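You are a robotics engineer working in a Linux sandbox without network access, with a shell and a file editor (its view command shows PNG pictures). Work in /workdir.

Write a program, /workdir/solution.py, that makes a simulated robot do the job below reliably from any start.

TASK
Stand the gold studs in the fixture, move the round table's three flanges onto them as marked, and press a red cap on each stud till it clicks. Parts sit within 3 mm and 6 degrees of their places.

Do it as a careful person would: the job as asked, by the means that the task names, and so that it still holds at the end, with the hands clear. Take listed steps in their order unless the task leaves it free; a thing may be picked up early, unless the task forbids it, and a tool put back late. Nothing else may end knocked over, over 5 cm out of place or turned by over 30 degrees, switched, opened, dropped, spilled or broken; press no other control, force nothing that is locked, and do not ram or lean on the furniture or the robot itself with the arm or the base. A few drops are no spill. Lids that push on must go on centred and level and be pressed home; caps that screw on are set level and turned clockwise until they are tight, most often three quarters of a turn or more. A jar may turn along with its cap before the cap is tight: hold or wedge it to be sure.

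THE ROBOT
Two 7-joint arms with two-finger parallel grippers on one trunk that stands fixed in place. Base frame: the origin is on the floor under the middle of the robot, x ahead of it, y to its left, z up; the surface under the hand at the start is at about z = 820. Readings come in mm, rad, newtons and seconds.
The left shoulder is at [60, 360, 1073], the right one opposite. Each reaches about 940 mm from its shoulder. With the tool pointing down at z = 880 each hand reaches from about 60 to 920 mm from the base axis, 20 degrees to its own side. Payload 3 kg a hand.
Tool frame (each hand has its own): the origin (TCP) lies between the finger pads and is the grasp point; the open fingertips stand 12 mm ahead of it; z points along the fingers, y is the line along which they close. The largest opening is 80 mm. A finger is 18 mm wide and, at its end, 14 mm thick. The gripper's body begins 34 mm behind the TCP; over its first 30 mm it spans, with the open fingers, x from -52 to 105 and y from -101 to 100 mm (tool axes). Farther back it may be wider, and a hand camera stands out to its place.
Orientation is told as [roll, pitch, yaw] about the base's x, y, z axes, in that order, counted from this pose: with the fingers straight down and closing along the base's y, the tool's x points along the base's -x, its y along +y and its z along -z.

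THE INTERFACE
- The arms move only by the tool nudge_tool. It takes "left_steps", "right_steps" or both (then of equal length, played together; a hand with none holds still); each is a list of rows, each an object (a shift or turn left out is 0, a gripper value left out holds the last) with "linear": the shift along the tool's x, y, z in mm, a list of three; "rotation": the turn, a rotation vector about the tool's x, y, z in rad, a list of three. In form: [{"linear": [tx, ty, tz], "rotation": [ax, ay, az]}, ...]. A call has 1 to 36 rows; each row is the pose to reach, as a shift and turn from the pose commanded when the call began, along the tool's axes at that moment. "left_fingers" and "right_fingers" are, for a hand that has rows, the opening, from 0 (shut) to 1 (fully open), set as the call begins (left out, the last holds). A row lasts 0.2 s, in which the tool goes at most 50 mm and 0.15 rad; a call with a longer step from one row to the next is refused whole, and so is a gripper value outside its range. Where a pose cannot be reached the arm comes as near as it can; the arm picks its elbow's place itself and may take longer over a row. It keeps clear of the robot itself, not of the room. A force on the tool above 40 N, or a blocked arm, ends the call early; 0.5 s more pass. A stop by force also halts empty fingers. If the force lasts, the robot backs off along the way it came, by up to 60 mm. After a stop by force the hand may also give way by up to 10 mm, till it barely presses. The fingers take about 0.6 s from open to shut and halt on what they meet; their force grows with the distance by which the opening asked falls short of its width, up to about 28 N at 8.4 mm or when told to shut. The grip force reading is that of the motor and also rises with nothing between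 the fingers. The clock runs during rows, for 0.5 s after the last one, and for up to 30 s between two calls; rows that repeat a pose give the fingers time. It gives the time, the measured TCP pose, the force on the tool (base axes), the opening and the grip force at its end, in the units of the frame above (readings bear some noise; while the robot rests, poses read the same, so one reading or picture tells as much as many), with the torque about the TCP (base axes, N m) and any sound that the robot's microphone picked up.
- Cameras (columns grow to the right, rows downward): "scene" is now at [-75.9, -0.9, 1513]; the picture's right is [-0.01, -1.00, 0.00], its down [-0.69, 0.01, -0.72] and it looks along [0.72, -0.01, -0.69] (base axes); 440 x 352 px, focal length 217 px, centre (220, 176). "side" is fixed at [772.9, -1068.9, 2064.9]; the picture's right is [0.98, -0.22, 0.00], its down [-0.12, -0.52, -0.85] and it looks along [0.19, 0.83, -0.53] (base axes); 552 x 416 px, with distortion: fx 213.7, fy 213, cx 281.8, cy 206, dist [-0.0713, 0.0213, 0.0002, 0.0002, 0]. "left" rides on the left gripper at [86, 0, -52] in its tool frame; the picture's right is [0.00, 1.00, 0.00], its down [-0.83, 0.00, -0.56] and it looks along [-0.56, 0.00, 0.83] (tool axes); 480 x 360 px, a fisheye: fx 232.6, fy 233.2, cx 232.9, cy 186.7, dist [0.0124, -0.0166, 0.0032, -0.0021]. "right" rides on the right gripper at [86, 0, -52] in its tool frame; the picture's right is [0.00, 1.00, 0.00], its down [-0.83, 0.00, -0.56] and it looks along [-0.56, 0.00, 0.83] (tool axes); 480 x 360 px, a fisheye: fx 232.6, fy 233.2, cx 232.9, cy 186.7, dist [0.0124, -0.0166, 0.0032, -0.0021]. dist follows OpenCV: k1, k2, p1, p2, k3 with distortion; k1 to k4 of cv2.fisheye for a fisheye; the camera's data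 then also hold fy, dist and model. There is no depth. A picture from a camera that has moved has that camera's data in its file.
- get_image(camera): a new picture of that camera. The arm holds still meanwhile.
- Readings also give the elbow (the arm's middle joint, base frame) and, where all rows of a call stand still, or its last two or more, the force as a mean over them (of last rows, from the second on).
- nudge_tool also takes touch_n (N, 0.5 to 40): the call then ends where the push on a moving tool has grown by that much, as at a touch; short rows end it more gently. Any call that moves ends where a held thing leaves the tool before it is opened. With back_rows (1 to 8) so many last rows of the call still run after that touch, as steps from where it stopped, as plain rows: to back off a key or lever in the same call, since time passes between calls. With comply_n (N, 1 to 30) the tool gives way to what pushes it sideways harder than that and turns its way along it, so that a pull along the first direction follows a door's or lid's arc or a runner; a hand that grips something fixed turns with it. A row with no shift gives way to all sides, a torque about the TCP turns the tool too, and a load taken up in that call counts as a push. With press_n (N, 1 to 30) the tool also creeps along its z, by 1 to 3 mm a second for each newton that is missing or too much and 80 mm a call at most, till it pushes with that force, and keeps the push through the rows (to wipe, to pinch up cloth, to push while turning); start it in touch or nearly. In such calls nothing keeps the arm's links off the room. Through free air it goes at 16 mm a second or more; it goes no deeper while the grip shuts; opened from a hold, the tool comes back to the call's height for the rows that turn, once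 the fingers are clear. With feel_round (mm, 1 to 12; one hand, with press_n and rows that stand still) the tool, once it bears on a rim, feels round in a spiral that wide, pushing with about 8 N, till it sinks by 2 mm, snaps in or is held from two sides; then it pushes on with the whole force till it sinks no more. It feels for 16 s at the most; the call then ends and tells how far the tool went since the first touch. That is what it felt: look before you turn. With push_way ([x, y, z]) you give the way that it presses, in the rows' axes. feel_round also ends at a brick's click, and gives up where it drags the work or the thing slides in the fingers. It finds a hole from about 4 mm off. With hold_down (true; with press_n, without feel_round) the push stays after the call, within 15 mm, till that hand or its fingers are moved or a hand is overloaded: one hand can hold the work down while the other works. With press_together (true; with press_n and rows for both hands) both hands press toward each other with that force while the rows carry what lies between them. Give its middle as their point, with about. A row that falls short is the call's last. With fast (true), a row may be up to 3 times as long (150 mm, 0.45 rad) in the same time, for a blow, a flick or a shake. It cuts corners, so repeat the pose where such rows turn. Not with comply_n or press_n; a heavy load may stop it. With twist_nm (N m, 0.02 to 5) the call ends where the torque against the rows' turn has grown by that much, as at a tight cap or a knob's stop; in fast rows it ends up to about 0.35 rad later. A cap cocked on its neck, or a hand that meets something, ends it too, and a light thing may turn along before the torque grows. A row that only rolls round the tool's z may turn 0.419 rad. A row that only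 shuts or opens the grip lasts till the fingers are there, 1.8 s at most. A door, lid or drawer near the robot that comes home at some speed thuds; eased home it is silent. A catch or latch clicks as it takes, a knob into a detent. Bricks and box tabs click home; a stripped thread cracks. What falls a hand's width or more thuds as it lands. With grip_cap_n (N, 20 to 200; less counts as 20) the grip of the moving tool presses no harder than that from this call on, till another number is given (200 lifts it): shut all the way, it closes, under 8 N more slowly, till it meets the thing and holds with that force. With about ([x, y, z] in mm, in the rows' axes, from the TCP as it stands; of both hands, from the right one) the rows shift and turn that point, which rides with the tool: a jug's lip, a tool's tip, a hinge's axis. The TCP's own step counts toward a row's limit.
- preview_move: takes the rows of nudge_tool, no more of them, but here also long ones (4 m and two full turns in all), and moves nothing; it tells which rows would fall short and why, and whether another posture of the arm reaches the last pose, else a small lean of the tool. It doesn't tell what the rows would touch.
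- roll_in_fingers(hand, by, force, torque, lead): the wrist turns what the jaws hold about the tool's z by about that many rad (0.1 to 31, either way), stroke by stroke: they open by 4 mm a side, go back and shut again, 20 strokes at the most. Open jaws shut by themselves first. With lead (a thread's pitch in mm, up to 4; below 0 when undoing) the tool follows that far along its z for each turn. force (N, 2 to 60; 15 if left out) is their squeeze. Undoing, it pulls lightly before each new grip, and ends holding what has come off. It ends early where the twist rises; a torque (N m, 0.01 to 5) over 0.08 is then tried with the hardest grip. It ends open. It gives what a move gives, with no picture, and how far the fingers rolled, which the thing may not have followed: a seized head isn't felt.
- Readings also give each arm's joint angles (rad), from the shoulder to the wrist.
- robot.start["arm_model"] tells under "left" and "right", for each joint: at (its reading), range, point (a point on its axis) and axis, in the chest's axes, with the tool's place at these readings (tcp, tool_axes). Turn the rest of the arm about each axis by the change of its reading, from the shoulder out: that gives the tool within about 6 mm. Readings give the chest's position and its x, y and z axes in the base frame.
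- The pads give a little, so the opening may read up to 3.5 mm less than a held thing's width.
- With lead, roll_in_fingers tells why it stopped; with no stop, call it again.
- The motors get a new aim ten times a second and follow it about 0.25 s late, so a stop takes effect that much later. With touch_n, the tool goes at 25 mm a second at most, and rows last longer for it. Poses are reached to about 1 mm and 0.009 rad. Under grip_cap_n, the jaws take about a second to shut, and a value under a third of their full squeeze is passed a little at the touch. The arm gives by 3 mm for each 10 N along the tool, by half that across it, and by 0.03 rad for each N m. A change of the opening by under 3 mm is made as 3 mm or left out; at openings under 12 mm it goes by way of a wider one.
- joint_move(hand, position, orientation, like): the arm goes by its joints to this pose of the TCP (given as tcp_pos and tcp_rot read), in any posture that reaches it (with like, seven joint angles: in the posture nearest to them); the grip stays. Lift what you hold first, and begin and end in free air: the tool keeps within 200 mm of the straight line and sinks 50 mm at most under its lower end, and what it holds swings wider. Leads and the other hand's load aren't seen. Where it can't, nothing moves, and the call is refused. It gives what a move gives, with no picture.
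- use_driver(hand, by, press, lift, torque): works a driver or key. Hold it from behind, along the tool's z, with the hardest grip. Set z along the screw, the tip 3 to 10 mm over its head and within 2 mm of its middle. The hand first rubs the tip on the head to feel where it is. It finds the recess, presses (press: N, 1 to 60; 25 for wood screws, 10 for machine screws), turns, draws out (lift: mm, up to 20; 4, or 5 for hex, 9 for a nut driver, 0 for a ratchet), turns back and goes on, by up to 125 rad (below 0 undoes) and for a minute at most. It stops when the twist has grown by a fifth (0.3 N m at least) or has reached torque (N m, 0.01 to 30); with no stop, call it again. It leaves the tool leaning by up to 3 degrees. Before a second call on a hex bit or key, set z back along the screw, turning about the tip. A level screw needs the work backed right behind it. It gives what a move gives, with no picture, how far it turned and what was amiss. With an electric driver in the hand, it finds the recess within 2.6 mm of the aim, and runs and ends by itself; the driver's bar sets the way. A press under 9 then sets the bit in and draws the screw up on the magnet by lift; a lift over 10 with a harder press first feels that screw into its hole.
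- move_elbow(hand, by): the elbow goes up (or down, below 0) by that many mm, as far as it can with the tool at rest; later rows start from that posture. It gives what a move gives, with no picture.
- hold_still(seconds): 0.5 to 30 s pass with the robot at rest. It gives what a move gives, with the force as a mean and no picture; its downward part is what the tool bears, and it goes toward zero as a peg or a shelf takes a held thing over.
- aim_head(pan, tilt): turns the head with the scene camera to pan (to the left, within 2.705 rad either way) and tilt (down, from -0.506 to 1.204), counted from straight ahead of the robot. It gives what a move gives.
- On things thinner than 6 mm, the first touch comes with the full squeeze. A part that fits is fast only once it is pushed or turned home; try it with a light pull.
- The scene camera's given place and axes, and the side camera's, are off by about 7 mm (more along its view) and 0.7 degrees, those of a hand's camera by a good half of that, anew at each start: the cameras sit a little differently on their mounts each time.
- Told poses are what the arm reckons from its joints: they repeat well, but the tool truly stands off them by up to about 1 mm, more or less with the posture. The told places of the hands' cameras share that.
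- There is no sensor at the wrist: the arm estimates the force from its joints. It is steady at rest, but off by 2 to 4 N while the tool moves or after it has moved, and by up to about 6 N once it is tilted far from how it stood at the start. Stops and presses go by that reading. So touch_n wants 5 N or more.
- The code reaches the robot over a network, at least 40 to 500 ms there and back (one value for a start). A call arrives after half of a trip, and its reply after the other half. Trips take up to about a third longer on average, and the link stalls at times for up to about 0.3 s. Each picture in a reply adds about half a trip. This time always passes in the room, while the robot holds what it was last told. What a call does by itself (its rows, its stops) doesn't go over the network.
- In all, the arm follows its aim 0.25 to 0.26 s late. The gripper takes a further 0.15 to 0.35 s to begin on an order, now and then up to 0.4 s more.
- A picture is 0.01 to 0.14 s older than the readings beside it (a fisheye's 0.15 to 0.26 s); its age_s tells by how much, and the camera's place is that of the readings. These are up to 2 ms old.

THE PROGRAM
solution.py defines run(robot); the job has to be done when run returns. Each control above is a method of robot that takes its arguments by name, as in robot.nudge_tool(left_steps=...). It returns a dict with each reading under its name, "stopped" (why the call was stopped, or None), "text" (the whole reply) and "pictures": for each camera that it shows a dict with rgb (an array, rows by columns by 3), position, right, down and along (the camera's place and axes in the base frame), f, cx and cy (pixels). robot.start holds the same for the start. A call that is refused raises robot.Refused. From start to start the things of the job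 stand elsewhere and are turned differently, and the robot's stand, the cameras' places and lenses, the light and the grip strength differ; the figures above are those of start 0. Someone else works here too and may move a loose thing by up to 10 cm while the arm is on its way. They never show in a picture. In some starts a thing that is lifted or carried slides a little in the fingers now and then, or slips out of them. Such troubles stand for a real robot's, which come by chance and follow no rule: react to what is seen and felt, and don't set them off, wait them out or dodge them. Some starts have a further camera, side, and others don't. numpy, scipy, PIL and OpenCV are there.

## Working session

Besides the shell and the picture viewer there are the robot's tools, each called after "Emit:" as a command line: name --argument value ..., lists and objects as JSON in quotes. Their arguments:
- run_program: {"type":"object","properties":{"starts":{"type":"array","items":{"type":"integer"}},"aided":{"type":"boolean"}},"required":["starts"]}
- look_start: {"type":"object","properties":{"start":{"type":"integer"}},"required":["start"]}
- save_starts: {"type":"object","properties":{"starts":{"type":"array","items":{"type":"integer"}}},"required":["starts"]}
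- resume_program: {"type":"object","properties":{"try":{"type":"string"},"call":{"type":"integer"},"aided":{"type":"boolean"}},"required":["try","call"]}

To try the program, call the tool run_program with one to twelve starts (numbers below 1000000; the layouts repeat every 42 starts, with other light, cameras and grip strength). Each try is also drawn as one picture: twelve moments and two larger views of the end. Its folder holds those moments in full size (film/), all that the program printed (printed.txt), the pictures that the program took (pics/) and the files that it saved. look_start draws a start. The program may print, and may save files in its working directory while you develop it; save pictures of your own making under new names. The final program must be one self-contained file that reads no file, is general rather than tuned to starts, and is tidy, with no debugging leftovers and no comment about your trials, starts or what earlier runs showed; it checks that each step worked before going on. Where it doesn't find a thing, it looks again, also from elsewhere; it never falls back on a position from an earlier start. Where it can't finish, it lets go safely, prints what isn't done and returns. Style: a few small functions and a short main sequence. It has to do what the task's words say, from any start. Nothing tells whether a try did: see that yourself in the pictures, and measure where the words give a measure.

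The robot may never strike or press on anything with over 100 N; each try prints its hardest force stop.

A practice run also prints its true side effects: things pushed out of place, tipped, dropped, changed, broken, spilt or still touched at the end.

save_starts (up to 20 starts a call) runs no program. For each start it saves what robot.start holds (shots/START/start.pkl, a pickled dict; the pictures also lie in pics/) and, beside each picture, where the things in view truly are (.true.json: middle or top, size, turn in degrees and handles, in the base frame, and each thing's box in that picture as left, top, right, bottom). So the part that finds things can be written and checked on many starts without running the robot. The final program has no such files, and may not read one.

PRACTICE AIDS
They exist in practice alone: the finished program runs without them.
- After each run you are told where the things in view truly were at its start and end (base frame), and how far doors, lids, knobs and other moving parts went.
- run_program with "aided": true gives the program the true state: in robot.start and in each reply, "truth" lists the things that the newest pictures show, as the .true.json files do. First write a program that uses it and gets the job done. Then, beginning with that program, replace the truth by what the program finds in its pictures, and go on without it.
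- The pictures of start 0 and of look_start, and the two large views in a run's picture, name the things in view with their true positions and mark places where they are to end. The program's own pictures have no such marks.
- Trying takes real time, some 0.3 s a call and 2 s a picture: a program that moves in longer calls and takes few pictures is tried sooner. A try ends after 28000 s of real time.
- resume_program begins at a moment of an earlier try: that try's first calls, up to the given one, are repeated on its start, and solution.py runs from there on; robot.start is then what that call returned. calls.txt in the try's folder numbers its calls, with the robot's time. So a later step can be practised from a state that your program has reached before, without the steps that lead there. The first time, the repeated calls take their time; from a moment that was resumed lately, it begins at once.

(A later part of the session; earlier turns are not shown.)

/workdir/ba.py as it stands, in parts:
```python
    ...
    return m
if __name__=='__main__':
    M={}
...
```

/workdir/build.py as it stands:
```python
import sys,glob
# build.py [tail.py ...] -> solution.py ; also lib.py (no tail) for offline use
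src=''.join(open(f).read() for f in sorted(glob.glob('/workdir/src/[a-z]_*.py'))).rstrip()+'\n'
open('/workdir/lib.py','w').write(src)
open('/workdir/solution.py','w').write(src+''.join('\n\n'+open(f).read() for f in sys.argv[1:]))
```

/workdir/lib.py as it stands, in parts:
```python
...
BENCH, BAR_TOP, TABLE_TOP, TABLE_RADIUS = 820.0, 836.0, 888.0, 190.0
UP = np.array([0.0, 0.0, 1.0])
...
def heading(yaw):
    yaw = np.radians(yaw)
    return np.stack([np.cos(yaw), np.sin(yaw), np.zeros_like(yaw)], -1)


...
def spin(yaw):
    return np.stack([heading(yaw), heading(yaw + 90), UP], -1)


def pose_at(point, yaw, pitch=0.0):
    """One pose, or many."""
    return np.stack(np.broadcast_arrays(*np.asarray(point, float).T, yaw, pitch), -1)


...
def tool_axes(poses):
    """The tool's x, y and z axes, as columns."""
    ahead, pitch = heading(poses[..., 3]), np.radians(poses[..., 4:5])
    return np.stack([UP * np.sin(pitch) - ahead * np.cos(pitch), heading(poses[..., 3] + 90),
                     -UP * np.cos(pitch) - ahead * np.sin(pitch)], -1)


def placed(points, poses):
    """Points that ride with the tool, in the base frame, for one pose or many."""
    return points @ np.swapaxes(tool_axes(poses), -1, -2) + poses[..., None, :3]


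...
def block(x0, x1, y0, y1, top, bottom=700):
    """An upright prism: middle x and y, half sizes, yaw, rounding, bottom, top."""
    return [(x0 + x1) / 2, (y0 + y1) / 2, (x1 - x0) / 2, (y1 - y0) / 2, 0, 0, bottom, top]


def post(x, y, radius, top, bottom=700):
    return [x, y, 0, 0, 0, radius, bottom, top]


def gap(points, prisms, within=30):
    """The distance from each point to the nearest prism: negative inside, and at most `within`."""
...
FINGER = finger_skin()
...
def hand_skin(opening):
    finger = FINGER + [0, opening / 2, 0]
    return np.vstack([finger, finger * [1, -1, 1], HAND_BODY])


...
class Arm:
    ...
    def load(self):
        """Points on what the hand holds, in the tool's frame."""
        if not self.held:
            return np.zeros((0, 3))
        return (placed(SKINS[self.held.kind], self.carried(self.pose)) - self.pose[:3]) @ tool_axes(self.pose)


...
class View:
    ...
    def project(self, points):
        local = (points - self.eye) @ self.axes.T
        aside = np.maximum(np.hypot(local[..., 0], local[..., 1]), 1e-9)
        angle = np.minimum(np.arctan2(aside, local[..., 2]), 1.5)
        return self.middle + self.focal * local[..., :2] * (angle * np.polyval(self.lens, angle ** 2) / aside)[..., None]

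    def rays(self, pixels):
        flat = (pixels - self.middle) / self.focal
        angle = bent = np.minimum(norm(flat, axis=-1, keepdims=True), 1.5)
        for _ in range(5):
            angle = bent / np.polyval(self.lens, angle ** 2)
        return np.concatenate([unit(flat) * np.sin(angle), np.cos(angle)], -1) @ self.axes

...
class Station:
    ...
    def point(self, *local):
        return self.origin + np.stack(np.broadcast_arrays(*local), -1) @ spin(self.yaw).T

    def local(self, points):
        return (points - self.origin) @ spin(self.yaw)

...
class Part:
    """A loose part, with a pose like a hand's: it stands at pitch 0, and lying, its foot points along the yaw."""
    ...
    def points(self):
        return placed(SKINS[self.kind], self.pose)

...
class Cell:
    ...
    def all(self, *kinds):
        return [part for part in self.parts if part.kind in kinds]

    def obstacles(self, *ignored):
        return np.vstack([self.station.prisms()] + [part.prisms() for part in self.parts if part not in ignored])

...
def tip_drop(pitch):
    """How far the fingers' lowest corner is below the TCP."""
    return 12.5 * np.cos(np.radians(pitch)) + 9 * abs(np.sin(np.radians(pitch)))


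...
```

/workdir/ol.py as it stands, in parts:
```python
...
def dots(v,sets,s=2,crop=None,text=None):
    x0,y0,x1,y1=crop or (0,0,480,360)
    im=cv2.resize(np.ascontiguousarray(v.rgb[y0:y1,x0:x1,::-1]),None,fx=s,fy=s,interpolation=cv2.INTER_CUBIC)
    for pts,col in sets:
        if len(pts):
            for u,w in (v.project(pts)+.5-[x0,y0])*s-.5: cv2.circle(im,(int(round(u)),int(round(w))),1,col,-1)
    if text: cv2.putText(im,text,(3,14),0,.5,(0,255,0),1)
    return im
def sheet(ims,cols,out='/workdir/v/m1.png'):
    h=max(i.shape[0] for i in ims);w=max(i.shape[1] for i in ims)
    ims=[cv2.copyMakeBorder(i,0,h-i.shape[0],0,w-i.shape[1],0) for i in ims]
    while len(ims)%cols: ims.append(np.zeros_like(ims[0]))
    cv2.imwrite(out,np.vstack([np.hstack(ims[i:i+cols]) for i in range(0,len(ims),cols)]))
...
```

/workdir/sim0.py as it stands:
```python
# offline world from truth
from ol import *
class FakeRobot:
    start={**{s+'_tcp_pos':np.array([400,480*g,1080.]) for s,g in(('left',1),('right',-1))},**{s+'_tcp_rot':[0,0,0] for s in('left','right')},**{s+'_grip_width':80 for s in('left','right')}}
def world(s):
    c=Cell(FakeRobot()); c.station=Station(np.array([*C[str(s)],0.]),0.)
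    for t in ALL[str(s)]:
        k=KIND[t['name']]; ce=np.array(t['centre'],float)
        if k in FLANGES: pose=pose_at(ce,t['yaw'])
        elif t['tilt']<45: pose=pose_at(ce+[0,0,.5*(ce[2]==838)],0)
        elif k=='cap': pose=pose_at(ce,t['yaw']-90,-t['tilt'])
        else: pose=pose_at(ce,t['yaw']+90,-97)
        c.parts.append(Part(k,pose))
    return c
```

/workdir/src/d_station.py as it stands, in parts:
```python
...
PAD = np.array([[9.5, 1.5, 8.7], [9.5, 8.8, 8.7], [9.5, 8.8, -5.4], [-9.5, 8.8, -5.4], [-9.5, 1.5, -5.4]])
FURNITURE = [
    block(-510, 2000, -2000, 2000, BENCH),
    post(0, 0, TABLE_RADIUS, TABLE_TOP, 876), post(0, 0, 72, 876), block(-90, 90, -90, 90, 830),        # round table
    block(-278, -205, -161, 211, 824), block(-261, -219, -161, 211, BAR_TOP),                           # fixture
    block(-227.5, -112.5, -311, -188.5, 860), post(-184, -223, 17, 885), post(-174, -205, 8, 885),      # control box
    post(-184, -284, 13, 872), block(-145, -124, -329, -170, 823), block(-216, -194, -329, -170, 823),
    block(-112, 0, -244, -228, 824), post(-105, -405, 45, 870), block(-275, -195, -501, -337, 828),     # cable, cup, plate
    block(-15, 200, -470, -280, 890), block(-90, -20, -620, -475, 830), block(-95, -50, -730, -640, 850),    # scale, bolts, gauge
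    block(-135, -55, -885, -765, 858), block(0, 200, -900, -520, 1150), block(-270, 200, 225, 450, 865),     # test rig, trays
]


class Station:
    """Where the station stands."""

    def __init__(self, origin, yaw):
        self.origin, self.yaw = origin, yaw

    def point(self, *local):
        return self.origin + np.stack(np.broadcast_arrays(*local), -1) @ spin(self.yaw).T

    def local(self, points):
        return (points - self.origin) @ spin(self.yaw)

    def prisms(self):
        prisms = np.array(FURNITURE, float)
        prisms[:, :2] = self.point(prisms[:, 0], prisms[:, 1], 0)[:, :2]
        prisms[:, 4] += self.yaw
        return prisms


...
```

View /workdir/v/m1.png

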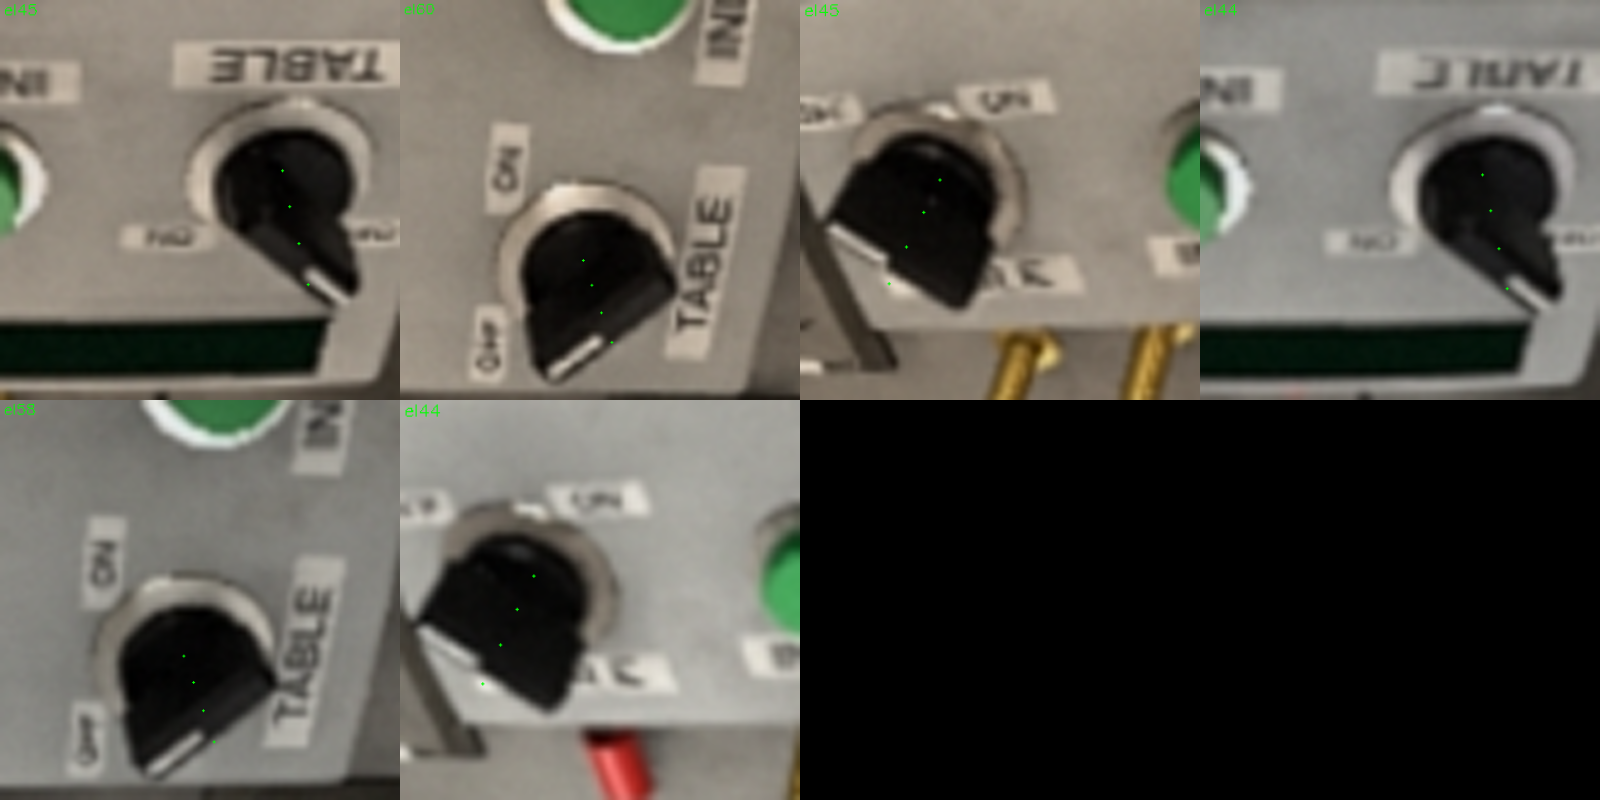

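```bash
cd /workdir; cat > t_x.py <<'E'
from ol import *
data=pickle.load(open('/tmp/data.pkl','rb'))
def carve(cx,cy,test,zs):
    xs=np.arange(-22,23,1.)+cx; ys=np.arange(-22,23,1.)+cy
    X,Y,Z=np.meshgrid(xs,ys,zs,indexing='ij'); vals=[]
    for v,S in data:
        c=S.point(cx,cy,868); d=norm(v.eye-c); u,w=v.project(c).round().astype(int)
        if d>330 or not(20<u<460 and 20<w<340) or not v.free[w-15:w+15,u-15:u+15].all(): continue
        px=v.project(S.point(X,Y,Z).reshape(-1,3)).astype(np.float32).reshape(45,-1,2)
        im=cv2.remap(v.rgb.astype(np.float32)/np.median(v.rgb[v.free],0).astype(np.float32),px,None,cv2.INTER_LINEAR)
        vals.append(test(im).reshape(X.shape))
    print(len(vals)); return np.mean(vals,0)
zs=np.arange(862,893,2.)
a=carve(-184,-223,lambda im: im.mean(-1)<.6,zs); b=carve(-184,-284,lambda im: im[...,1]>1.35*im[...,0],zs)
ims=[]
for m in(a,b):
    for k,z in enumerate(zs):
        im=cv2.applyColorMap(cv2.resize((m[:,:,k].T[::-1]**4*255).astype(np.uint8),None,fx=4,fy=4,interpolation=0),cv2.COLORMAP_JET); cv2.putText(im,'%d'%z,(2,12),0,.45,(255,255,255)); cv2.drawMarker(im,(90,90),(255,255,255),0,80); ims.append(im)
sheet(ims,8)
E
python t_x.py
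```

```text
43
36
```

View /workdir/v/m1.png

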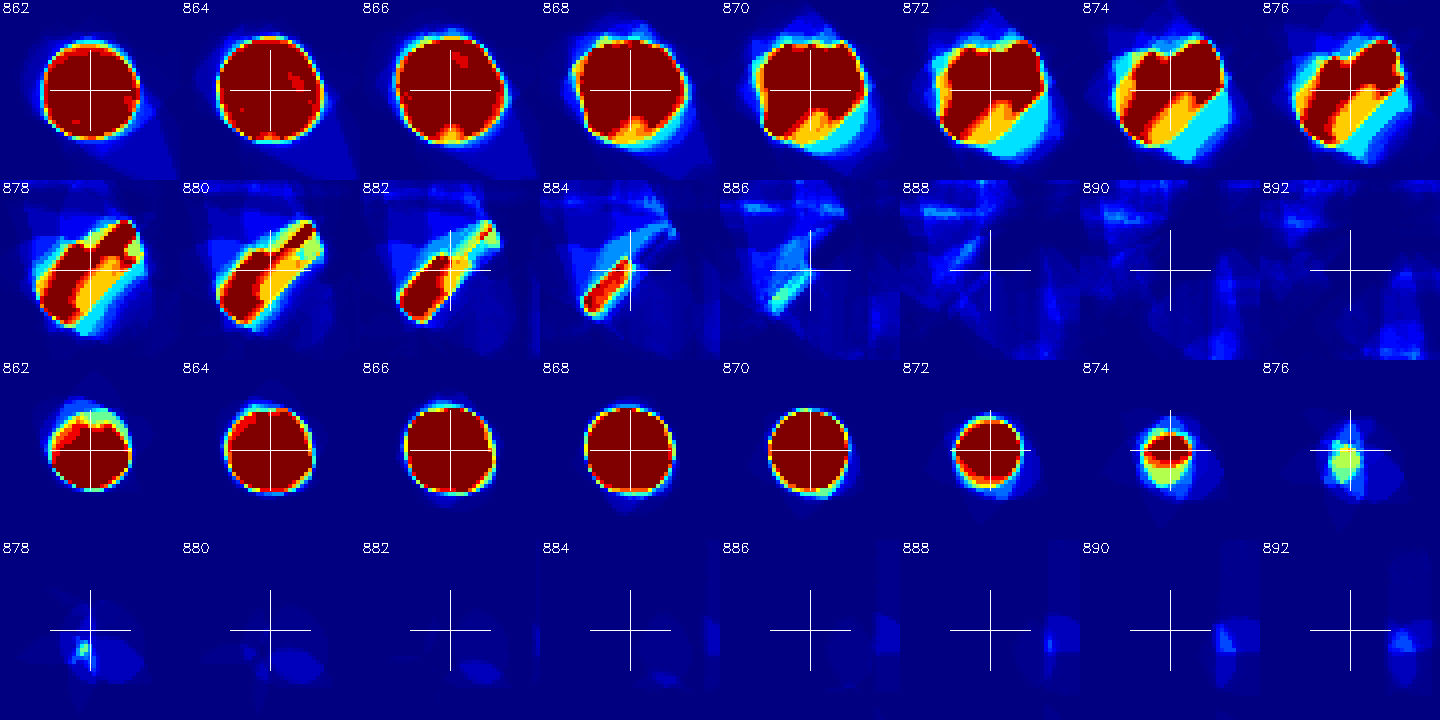

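```bash
cd /workdir; cat > t_x.py <<'E'
from ol import *
data=pickle.load(open('/tmp/data.pkl','rb'))
ims=[]
for i in (3,8,9,10,13,14):
    v,S=data[i]
    c=S.point(10,-330,840); u,w=np.clip(v.project(c).round().astype(int),[80,60],[400,300])
    sets=[(np.vstack([S.point(x,np.arange(-470,-279,10.),z) for x in(-15,)]+[S.point(np.arange(-15,100,10.),-280,z)]),col) for z,col in((820,(0,255,0)),(845,(255,255,0)),(870,(0,0,255)))]
    ims.append(dots(v,sets,3,(u-80,w-60,u+80,w+60),text=str(i)+' '+str(S.local(v.eye).round())))
sheet(ims,3)
E
python t_x.py
```

```text
(no output)
```

View /workdir/v/m1.png

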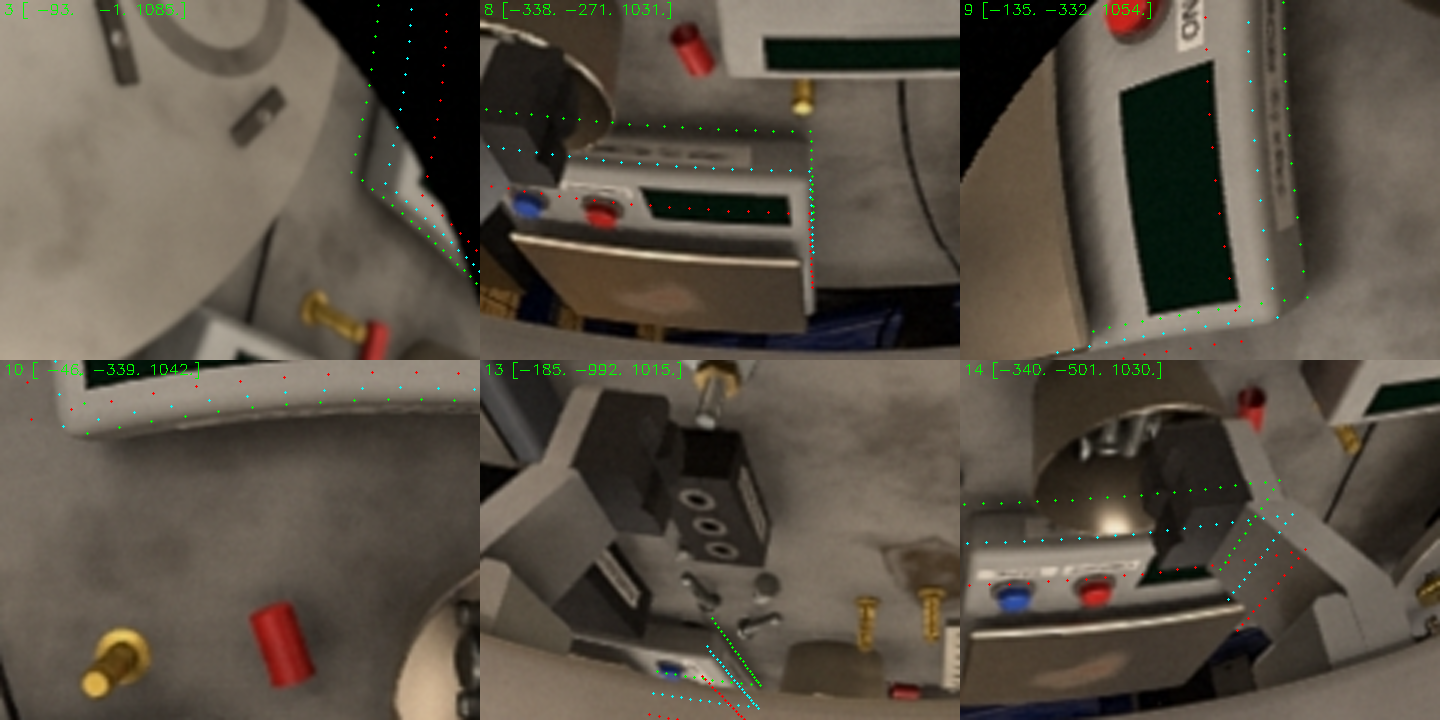

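```bash
cd /workdir; cat > t_x.py <<'E'
from ol import *
data=pickle.load(open('/tmp/data.pkl','rb'))
def ray(i,px):
    v,S=data[i]; u,w=np.clip(v.project(S.point(10,-330,840)).round().astype(int),[80,60],[400,300])
    p=(np.array(px)+.5)/3-.5+[u-80,w-60]; return S.local(v.eye),v.rays(p)@spin(S.yaw)
def tri(*obs):
    A=0;b=0
    for o in obs:
        e,d=ray(*o); M=np.eye(3)-np.outer(d,d); A=A+M; b=b+M@e
    return np.linalg.solve(A,b)
print(tri((8,(310,197)),(9,(278,301))),tri((8,(310,225)),(9,(188,313))),'pan',tri((8,(320,263)),(9,(125,342)),(14,(283,246))),'btn',tri((8,(121,217)),(9,(166,15)),(14,(135,237))),tri((8,(48,208)),(14,(53,240))))
E
python t_x.py
```

```text
[  -8.89 -289.92  857.69] [  30.98 -290.99  855.52] pan [  57.97 -287.52  866.72] btn [  21.37 -395.52  863.05] [  21.93 -442.73  862.62]
```

```bash
cd /workdir; python - <<'E'
p='/workdir/src/d_station.py'; s=open(p).read()
a=s.index('FURNITURE = ['); b=s.index('class Station')
s=s[:a]+'''FURNITURE = [
    block(-510, 2000, -2000, 2000, BENCH),
    post(0, 0, TABLE_RADIUS, TABLE_TOP, 876), post(0, 0, 72, 876), block(-90, 90, -90, 90, 830),        # round table
    block(-278, -205, -161, 211, 824), block(-261, -219, -161, 211, BAR_TOP),                           # fixture
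    block(-227.5, -112.5, -311, -188.5, 860), post(-184, -284, 12, 870), post(-184, -223, 14, 868),     # control box
    [-184, -223, 15, 4, 45, 0, 700, 883], block(-145, -124, -329, -170, 823), block(-216, -194, -329, -170, 823),
    block(-112, 0, -244, -228, 824), post(-105, -405, 45, 870), block(-275, -195, -501, -337, 828),     # cable, cup, plate
    block(-15, 200, -470, -280, 856), block(8, 60, -456, -382, 865), block(55, 200, -465, -285, 869),   # scale
    block(-90, -20, -620, -475, 830), block(-95, -50, -730, -640, 850),                                 # bolts, gauge
    block(-135, -55, -885, -765, 858), block(0, 200, -900, -520, 1150), block(-270, 200, 225, 450, 865),     # test rig, trays
]


'''+s[b:]
open(p,'w').write(s)
E
python build.py
cat > t_fine.py <<'E'
from sim0 import *
import sys,re
hard=[]
for l in open('/tmp/g0').readlines()+open('/tmp/g1').readlines():
    s=int(l.split()[0])
    for m in re.finditer(r'(\w+) \((-?\d+),(-?\d+),\d+\) r(\d+)',l):
        if int(m[4])>=178: hard.append((s,int(m[2]),int(m[3])))
hard.sort()
rng=np.random.default_rng(0)
def best(c,p,n=3000):
    pr=np.vstack([c.obstacles(*c.all('stud','cap'))[1:]])
    # yaw,pitch,depth,slide
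    lo=np.array([0,-35,3,-9]);hi=np.array([360,55,5.7,9])
    if not p.lying: lo[2],hi[2]=-9,12
    X=rng.uniform(lo,hi,(n,4))
    def ev(X):
        yaw,pitch,depth,slide=X.T
        P=pose_at(p.centre-heading(yaw)*slide[:,None]+UP*(tip_drop(pitch)-depth)[:,None],yaw,pitch)
        w=2*abs((p.points()-p.centre)@heading(yaw+90).T).max(0) if p.lying else np.full(len(X),10)
        line=(heading(yaw)*8 if p.lying else UP*12+0*heading(yaw))[:,None]*np.linspace(-1,1,25)[:,None]
        x,_,z=np.moveaxis((p.centre+line-P[:,None,:3])@tool_axes(P),-1,0)
        held=np.mean((abs(x)<8.5)&(z>-7)&(z<11),1)*(16 if p.lying else 24)
        sk=np.tile(hand_skin(7),(len(X),1,1)); n=len(FINGER); sk[:,:n,1]+=w[:,None]/2; sk[:,n:2*n,1]-=w[:,None]/2
        low=pr[:,7]<829
        pts=placed(sk,P)
        return np.where(held>5,np.minimum(gap(pts,pr[~low],12).min(1),gap(pts,pr[low],12).min(1)+1.5),-50)
    f=ev(X)
    for it in range(6):
        o=np.argsort(-f)[:30]; Y=np.clip(np.repeat(X[o],12,0)+rng.normal(0,1,(360,4))*[5,4,1,2]*.75**it,lo,hi)
        X=np.vstack([X[o],Y]); f=np.r_[f[o],ev(Y)]
    k=f.argmax(); return f[k],X[k]
if __name__=='__main__':
  for s,x,y in hard[int(sys.argv[1])::2]:
    c=world(s); p=min(c.parts,key=lambda p:norm(c.station.local(p.centre)[:2]-[x,y]))
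    f,X=best(c,p); print(s,p.kind,'L' if p.lying else 'S',(x,y),'r%d'%np.hypot(x,y),'room %.1f'%f,X.round(),'slant %d'%((X[0]-p.pose[3]+90)%180-90),flush=True)
E
export OMP_NUM_THREADS=1 OPENBLAS_NUM_THREADS=1; python t_fine.py 0 > /tmp/f0 & python t_fine.py 1 > /tmp/f1; wait; sort -n /tmp/f0 /tmp/f1
```

```text
0 cap L (-102, -340) r354 room 7.9 [99. 11.  3. -1.] slant -20
0 cap L (-212, -168) r270 room 2.0 [269.   5.   3.  -6.] slant -88
0 cap L (-89, -185) r205 room 2.5 [240.  19.   3.   3.] slant 83
1 stud L (-187, -98) r211 room 5.9 [198.  15.   3.   1.] slant 7
2 cap L (-83, -229) r243 room 0.6 [224.   4.   3.   9.] slant 88
4 cap L (-95, -276) r291 room 1.5 [22.  2.  3. -9.] slant -29
5 cap L (-145, -144) r204 room 4.0 [229.  18.   3.   0.] slant 69
7 stud S (-160, -82) r179 room 4.9 [207.  39.   2.  -9.] slant 27
9 cap L (-106, -163) r194 room 3.1 [238.  17.   5.  -9.] slant -64
10 cap L (-84, -179) r197 room 2.4 [239.  18.   4.  -5.] slant -72
10 stud L (-187, -157) r244 room 1.0 [235.   5.   3.   9.] slant 65
11 cap L (-155, -119) r195 room 3.6 [218.  16.   5.  -9.] slant 21
12 cap L (-90, -254) r269 room 0.6 [27. 26.  4. -5.] slant 36
14 cap L (-163, -176) r239 room -0.9 [255.  -4.   6.   6.] slant -74
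14 cap L (-97, -293) r308 room 3.5 [16. 19.  5. -9.] slant -77
14 stud L (-88, -266) r280 room 1.5 [200.  14.   3.   9.] slant -65
16 cap L (-93, -223) r241 room -2.7 [208.  17.   3.   9.] slant -47
17 cap L (-117, -142) r183 room -0.9 [229.  18.   3.  -4.] slant -13
17 stud L (-94, -215) r234 room -1.8 [21. -0.  6.  0.] slant -85
18 stud L (-93, -212) r231 room -1.2 [224.  -4.   5.   9.] slant -45
19 cap L (-129, -134) r186 room -0.9 [221.  16.   3.  -3.] slant -41
20 cap L (-133, -119) r178 room -1.0 [221.  21.   4.  -6.] slant 5
20 stud L (-183, -136) r228 room 6.0 [209.   7.   3.   9.] slant 60
21 cap L (-78, -267) r278 room 5.9 [305.  21.   5.  -9.] slant -30
22 cap L (-92, -248) r264 room 0.8 [32. 24.  6. -9.] slant 26
22 stud S (-174, -76) r189 room 1.5 [ 17. -15.   1.   9.] slant 16
24 stud L (-93, -217) r236 room -1.8 [19. -0.  6. -8.] slant -42
25 stud L (-100, -215) r237 room -1.8 [357.   0.   6.  -1.] slant 84
26 cap L (-131, -139) r191 room 1.2 [231.  18.   6.  -9.] slant -50
27 cap L (-91, -274) r288 room 2.0 [202.   5.   3.   8.] slant 58
31 cap L (-150, -114) r188 room 0.7 [216.  20.   6.  -9.] slant 17
31 cap L (-85, -198) r215 room 1.6 [235.  15.   5.   9.] slant -72
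31 stud L (-165, -324) r363 room 3.9 [270.  14.   3.  -3.] slant 58
33 cap L (-180, -156) r238 room 3.0 [232.   8.   5.   9.] slant -53
33 cap L (-94, -279) r294 room 2.6 [200.  -5.   3.   6.] slant -71
36 stud L (-89, -267) r281 room 1.5 [24. -2.  3. -9.] slant 69
37 stud L (-164, -344) r381 room 5.5 [91.  8.  3. -3.] slant 0
37 stud L (-79, -274) r285 room 2.9 [203.  14.   3.   1.] slant 22
38 cap L (-88, -212) r229 room -1.2 [226.   9.   3.   9.] slant 29
41 cap L (-212, -151) r260 room 3.6 [162.  42.   4.  -2.] slant 72
```

```bash
cd /workdir; cat > t_map.py <<'E'
from t_fine import *
c=world(28); c.parts=[]
xs=np.arange(-210,1,15); ys=np.arange(-45,-376,-15)[int(sys.argv[1])::2]
for y in ys:
    row=[]
    for x in xs:
        P=c.station.point(x,y,827)
        if np.hypot(x,y)<178 or gap(P[None]+3*UP,c.obstacles()[1:])[0]<7: row.append('   .'); continue
        f=min(best(c,Part('cap',pose_at(P,yaw,-90)),700)[0] for yaw in (20,110))
        row.append('%4d'%round(f))
    print('%5d'%y,''.join(row),flush=True)
E
export OMP_NUM_THREADS=1 OPENBLAS_NUM_THREADS=1; python t_map.py 0 > /tmp/f0 & python t_map.py 1 > /tmp/f1; wait; python -c "print('      '+''.join('%4d'%x for x in range(-210,1,15)))"; sort -nr /tmp/f0 /tmp/f1
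```

```text
      -210-195-180-165-150-135-120-105 -90 -75 -60 -45 -30 -15   0
  -45    .   9   7   .   .   .   .   .   .   .   .   .   .   .   .
  -60    .   9   9   .   .   .   .   .   .   .   .   .   .   .   .
  -75    .   9   6   1   .   .   .   .   .   .   .   .   .   .   .
  -90    .   5   5   1   .   .   .   .   .   .   .   .   .   .   .
 -105    .   5   6   3  -1   .   .   .   .   .   .   .   .   .   .
 -120    .   5   8   7   2  -1   .   .   .   .   .   .   .   .   .
 -135    .   5   8   8   6   1  -2   .   .   .   .   .   .   .   .
 -150    .   2   6   6   4   2   1  -1   .   .   .   .   .   .   .
 -165    1  -1   2   1   0   2   2   4  -1  -1   .   .   .   .   .
 -180    1  -1  -1  -1  -1  -1   3   4   2   2   1  -1  -1   4   7
 -195    .   .   .   .   .   .   .   1   1   2   6   6   4   5   9
 -210    .   .   .   .   .   .   .  -2  -1   1   8   8   8   8  12
 -225    .   .   .   .   .   .   .   .   .   .   .   .   .   .   .
 -240    .   .   .   .   .   .   .   .   .   .   .   .   .   .   .
 -255    .   .   .   .   .   .   .  -1   1   4  10  10   9  10  10
 -270    .   .   .   .   .   .   .  -1   2   7  11  10   9  10   9
 -285    .   .   .   .   .   .   .   0   7  11  12  10   5   .   .
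 -300    .   .   .   .   .   .   .   2   8  12  12  12  10   .   .
 -315    .   .   .   .   .   .   .   6   8  12  12  12  10   .   .
 -330    4   4   4   4   7   7   8   8   8  10  11  11  10   .   .
 -345    .   .   2   5   8   8   8   8   8   9   9  11  10   .   .
 -360    .   .   6   8   8   6   .   .   .   6   7  10   9   .   .
 -375    .   .   7   9   6   .   .   .   .   .   5   9   9   .   .
```

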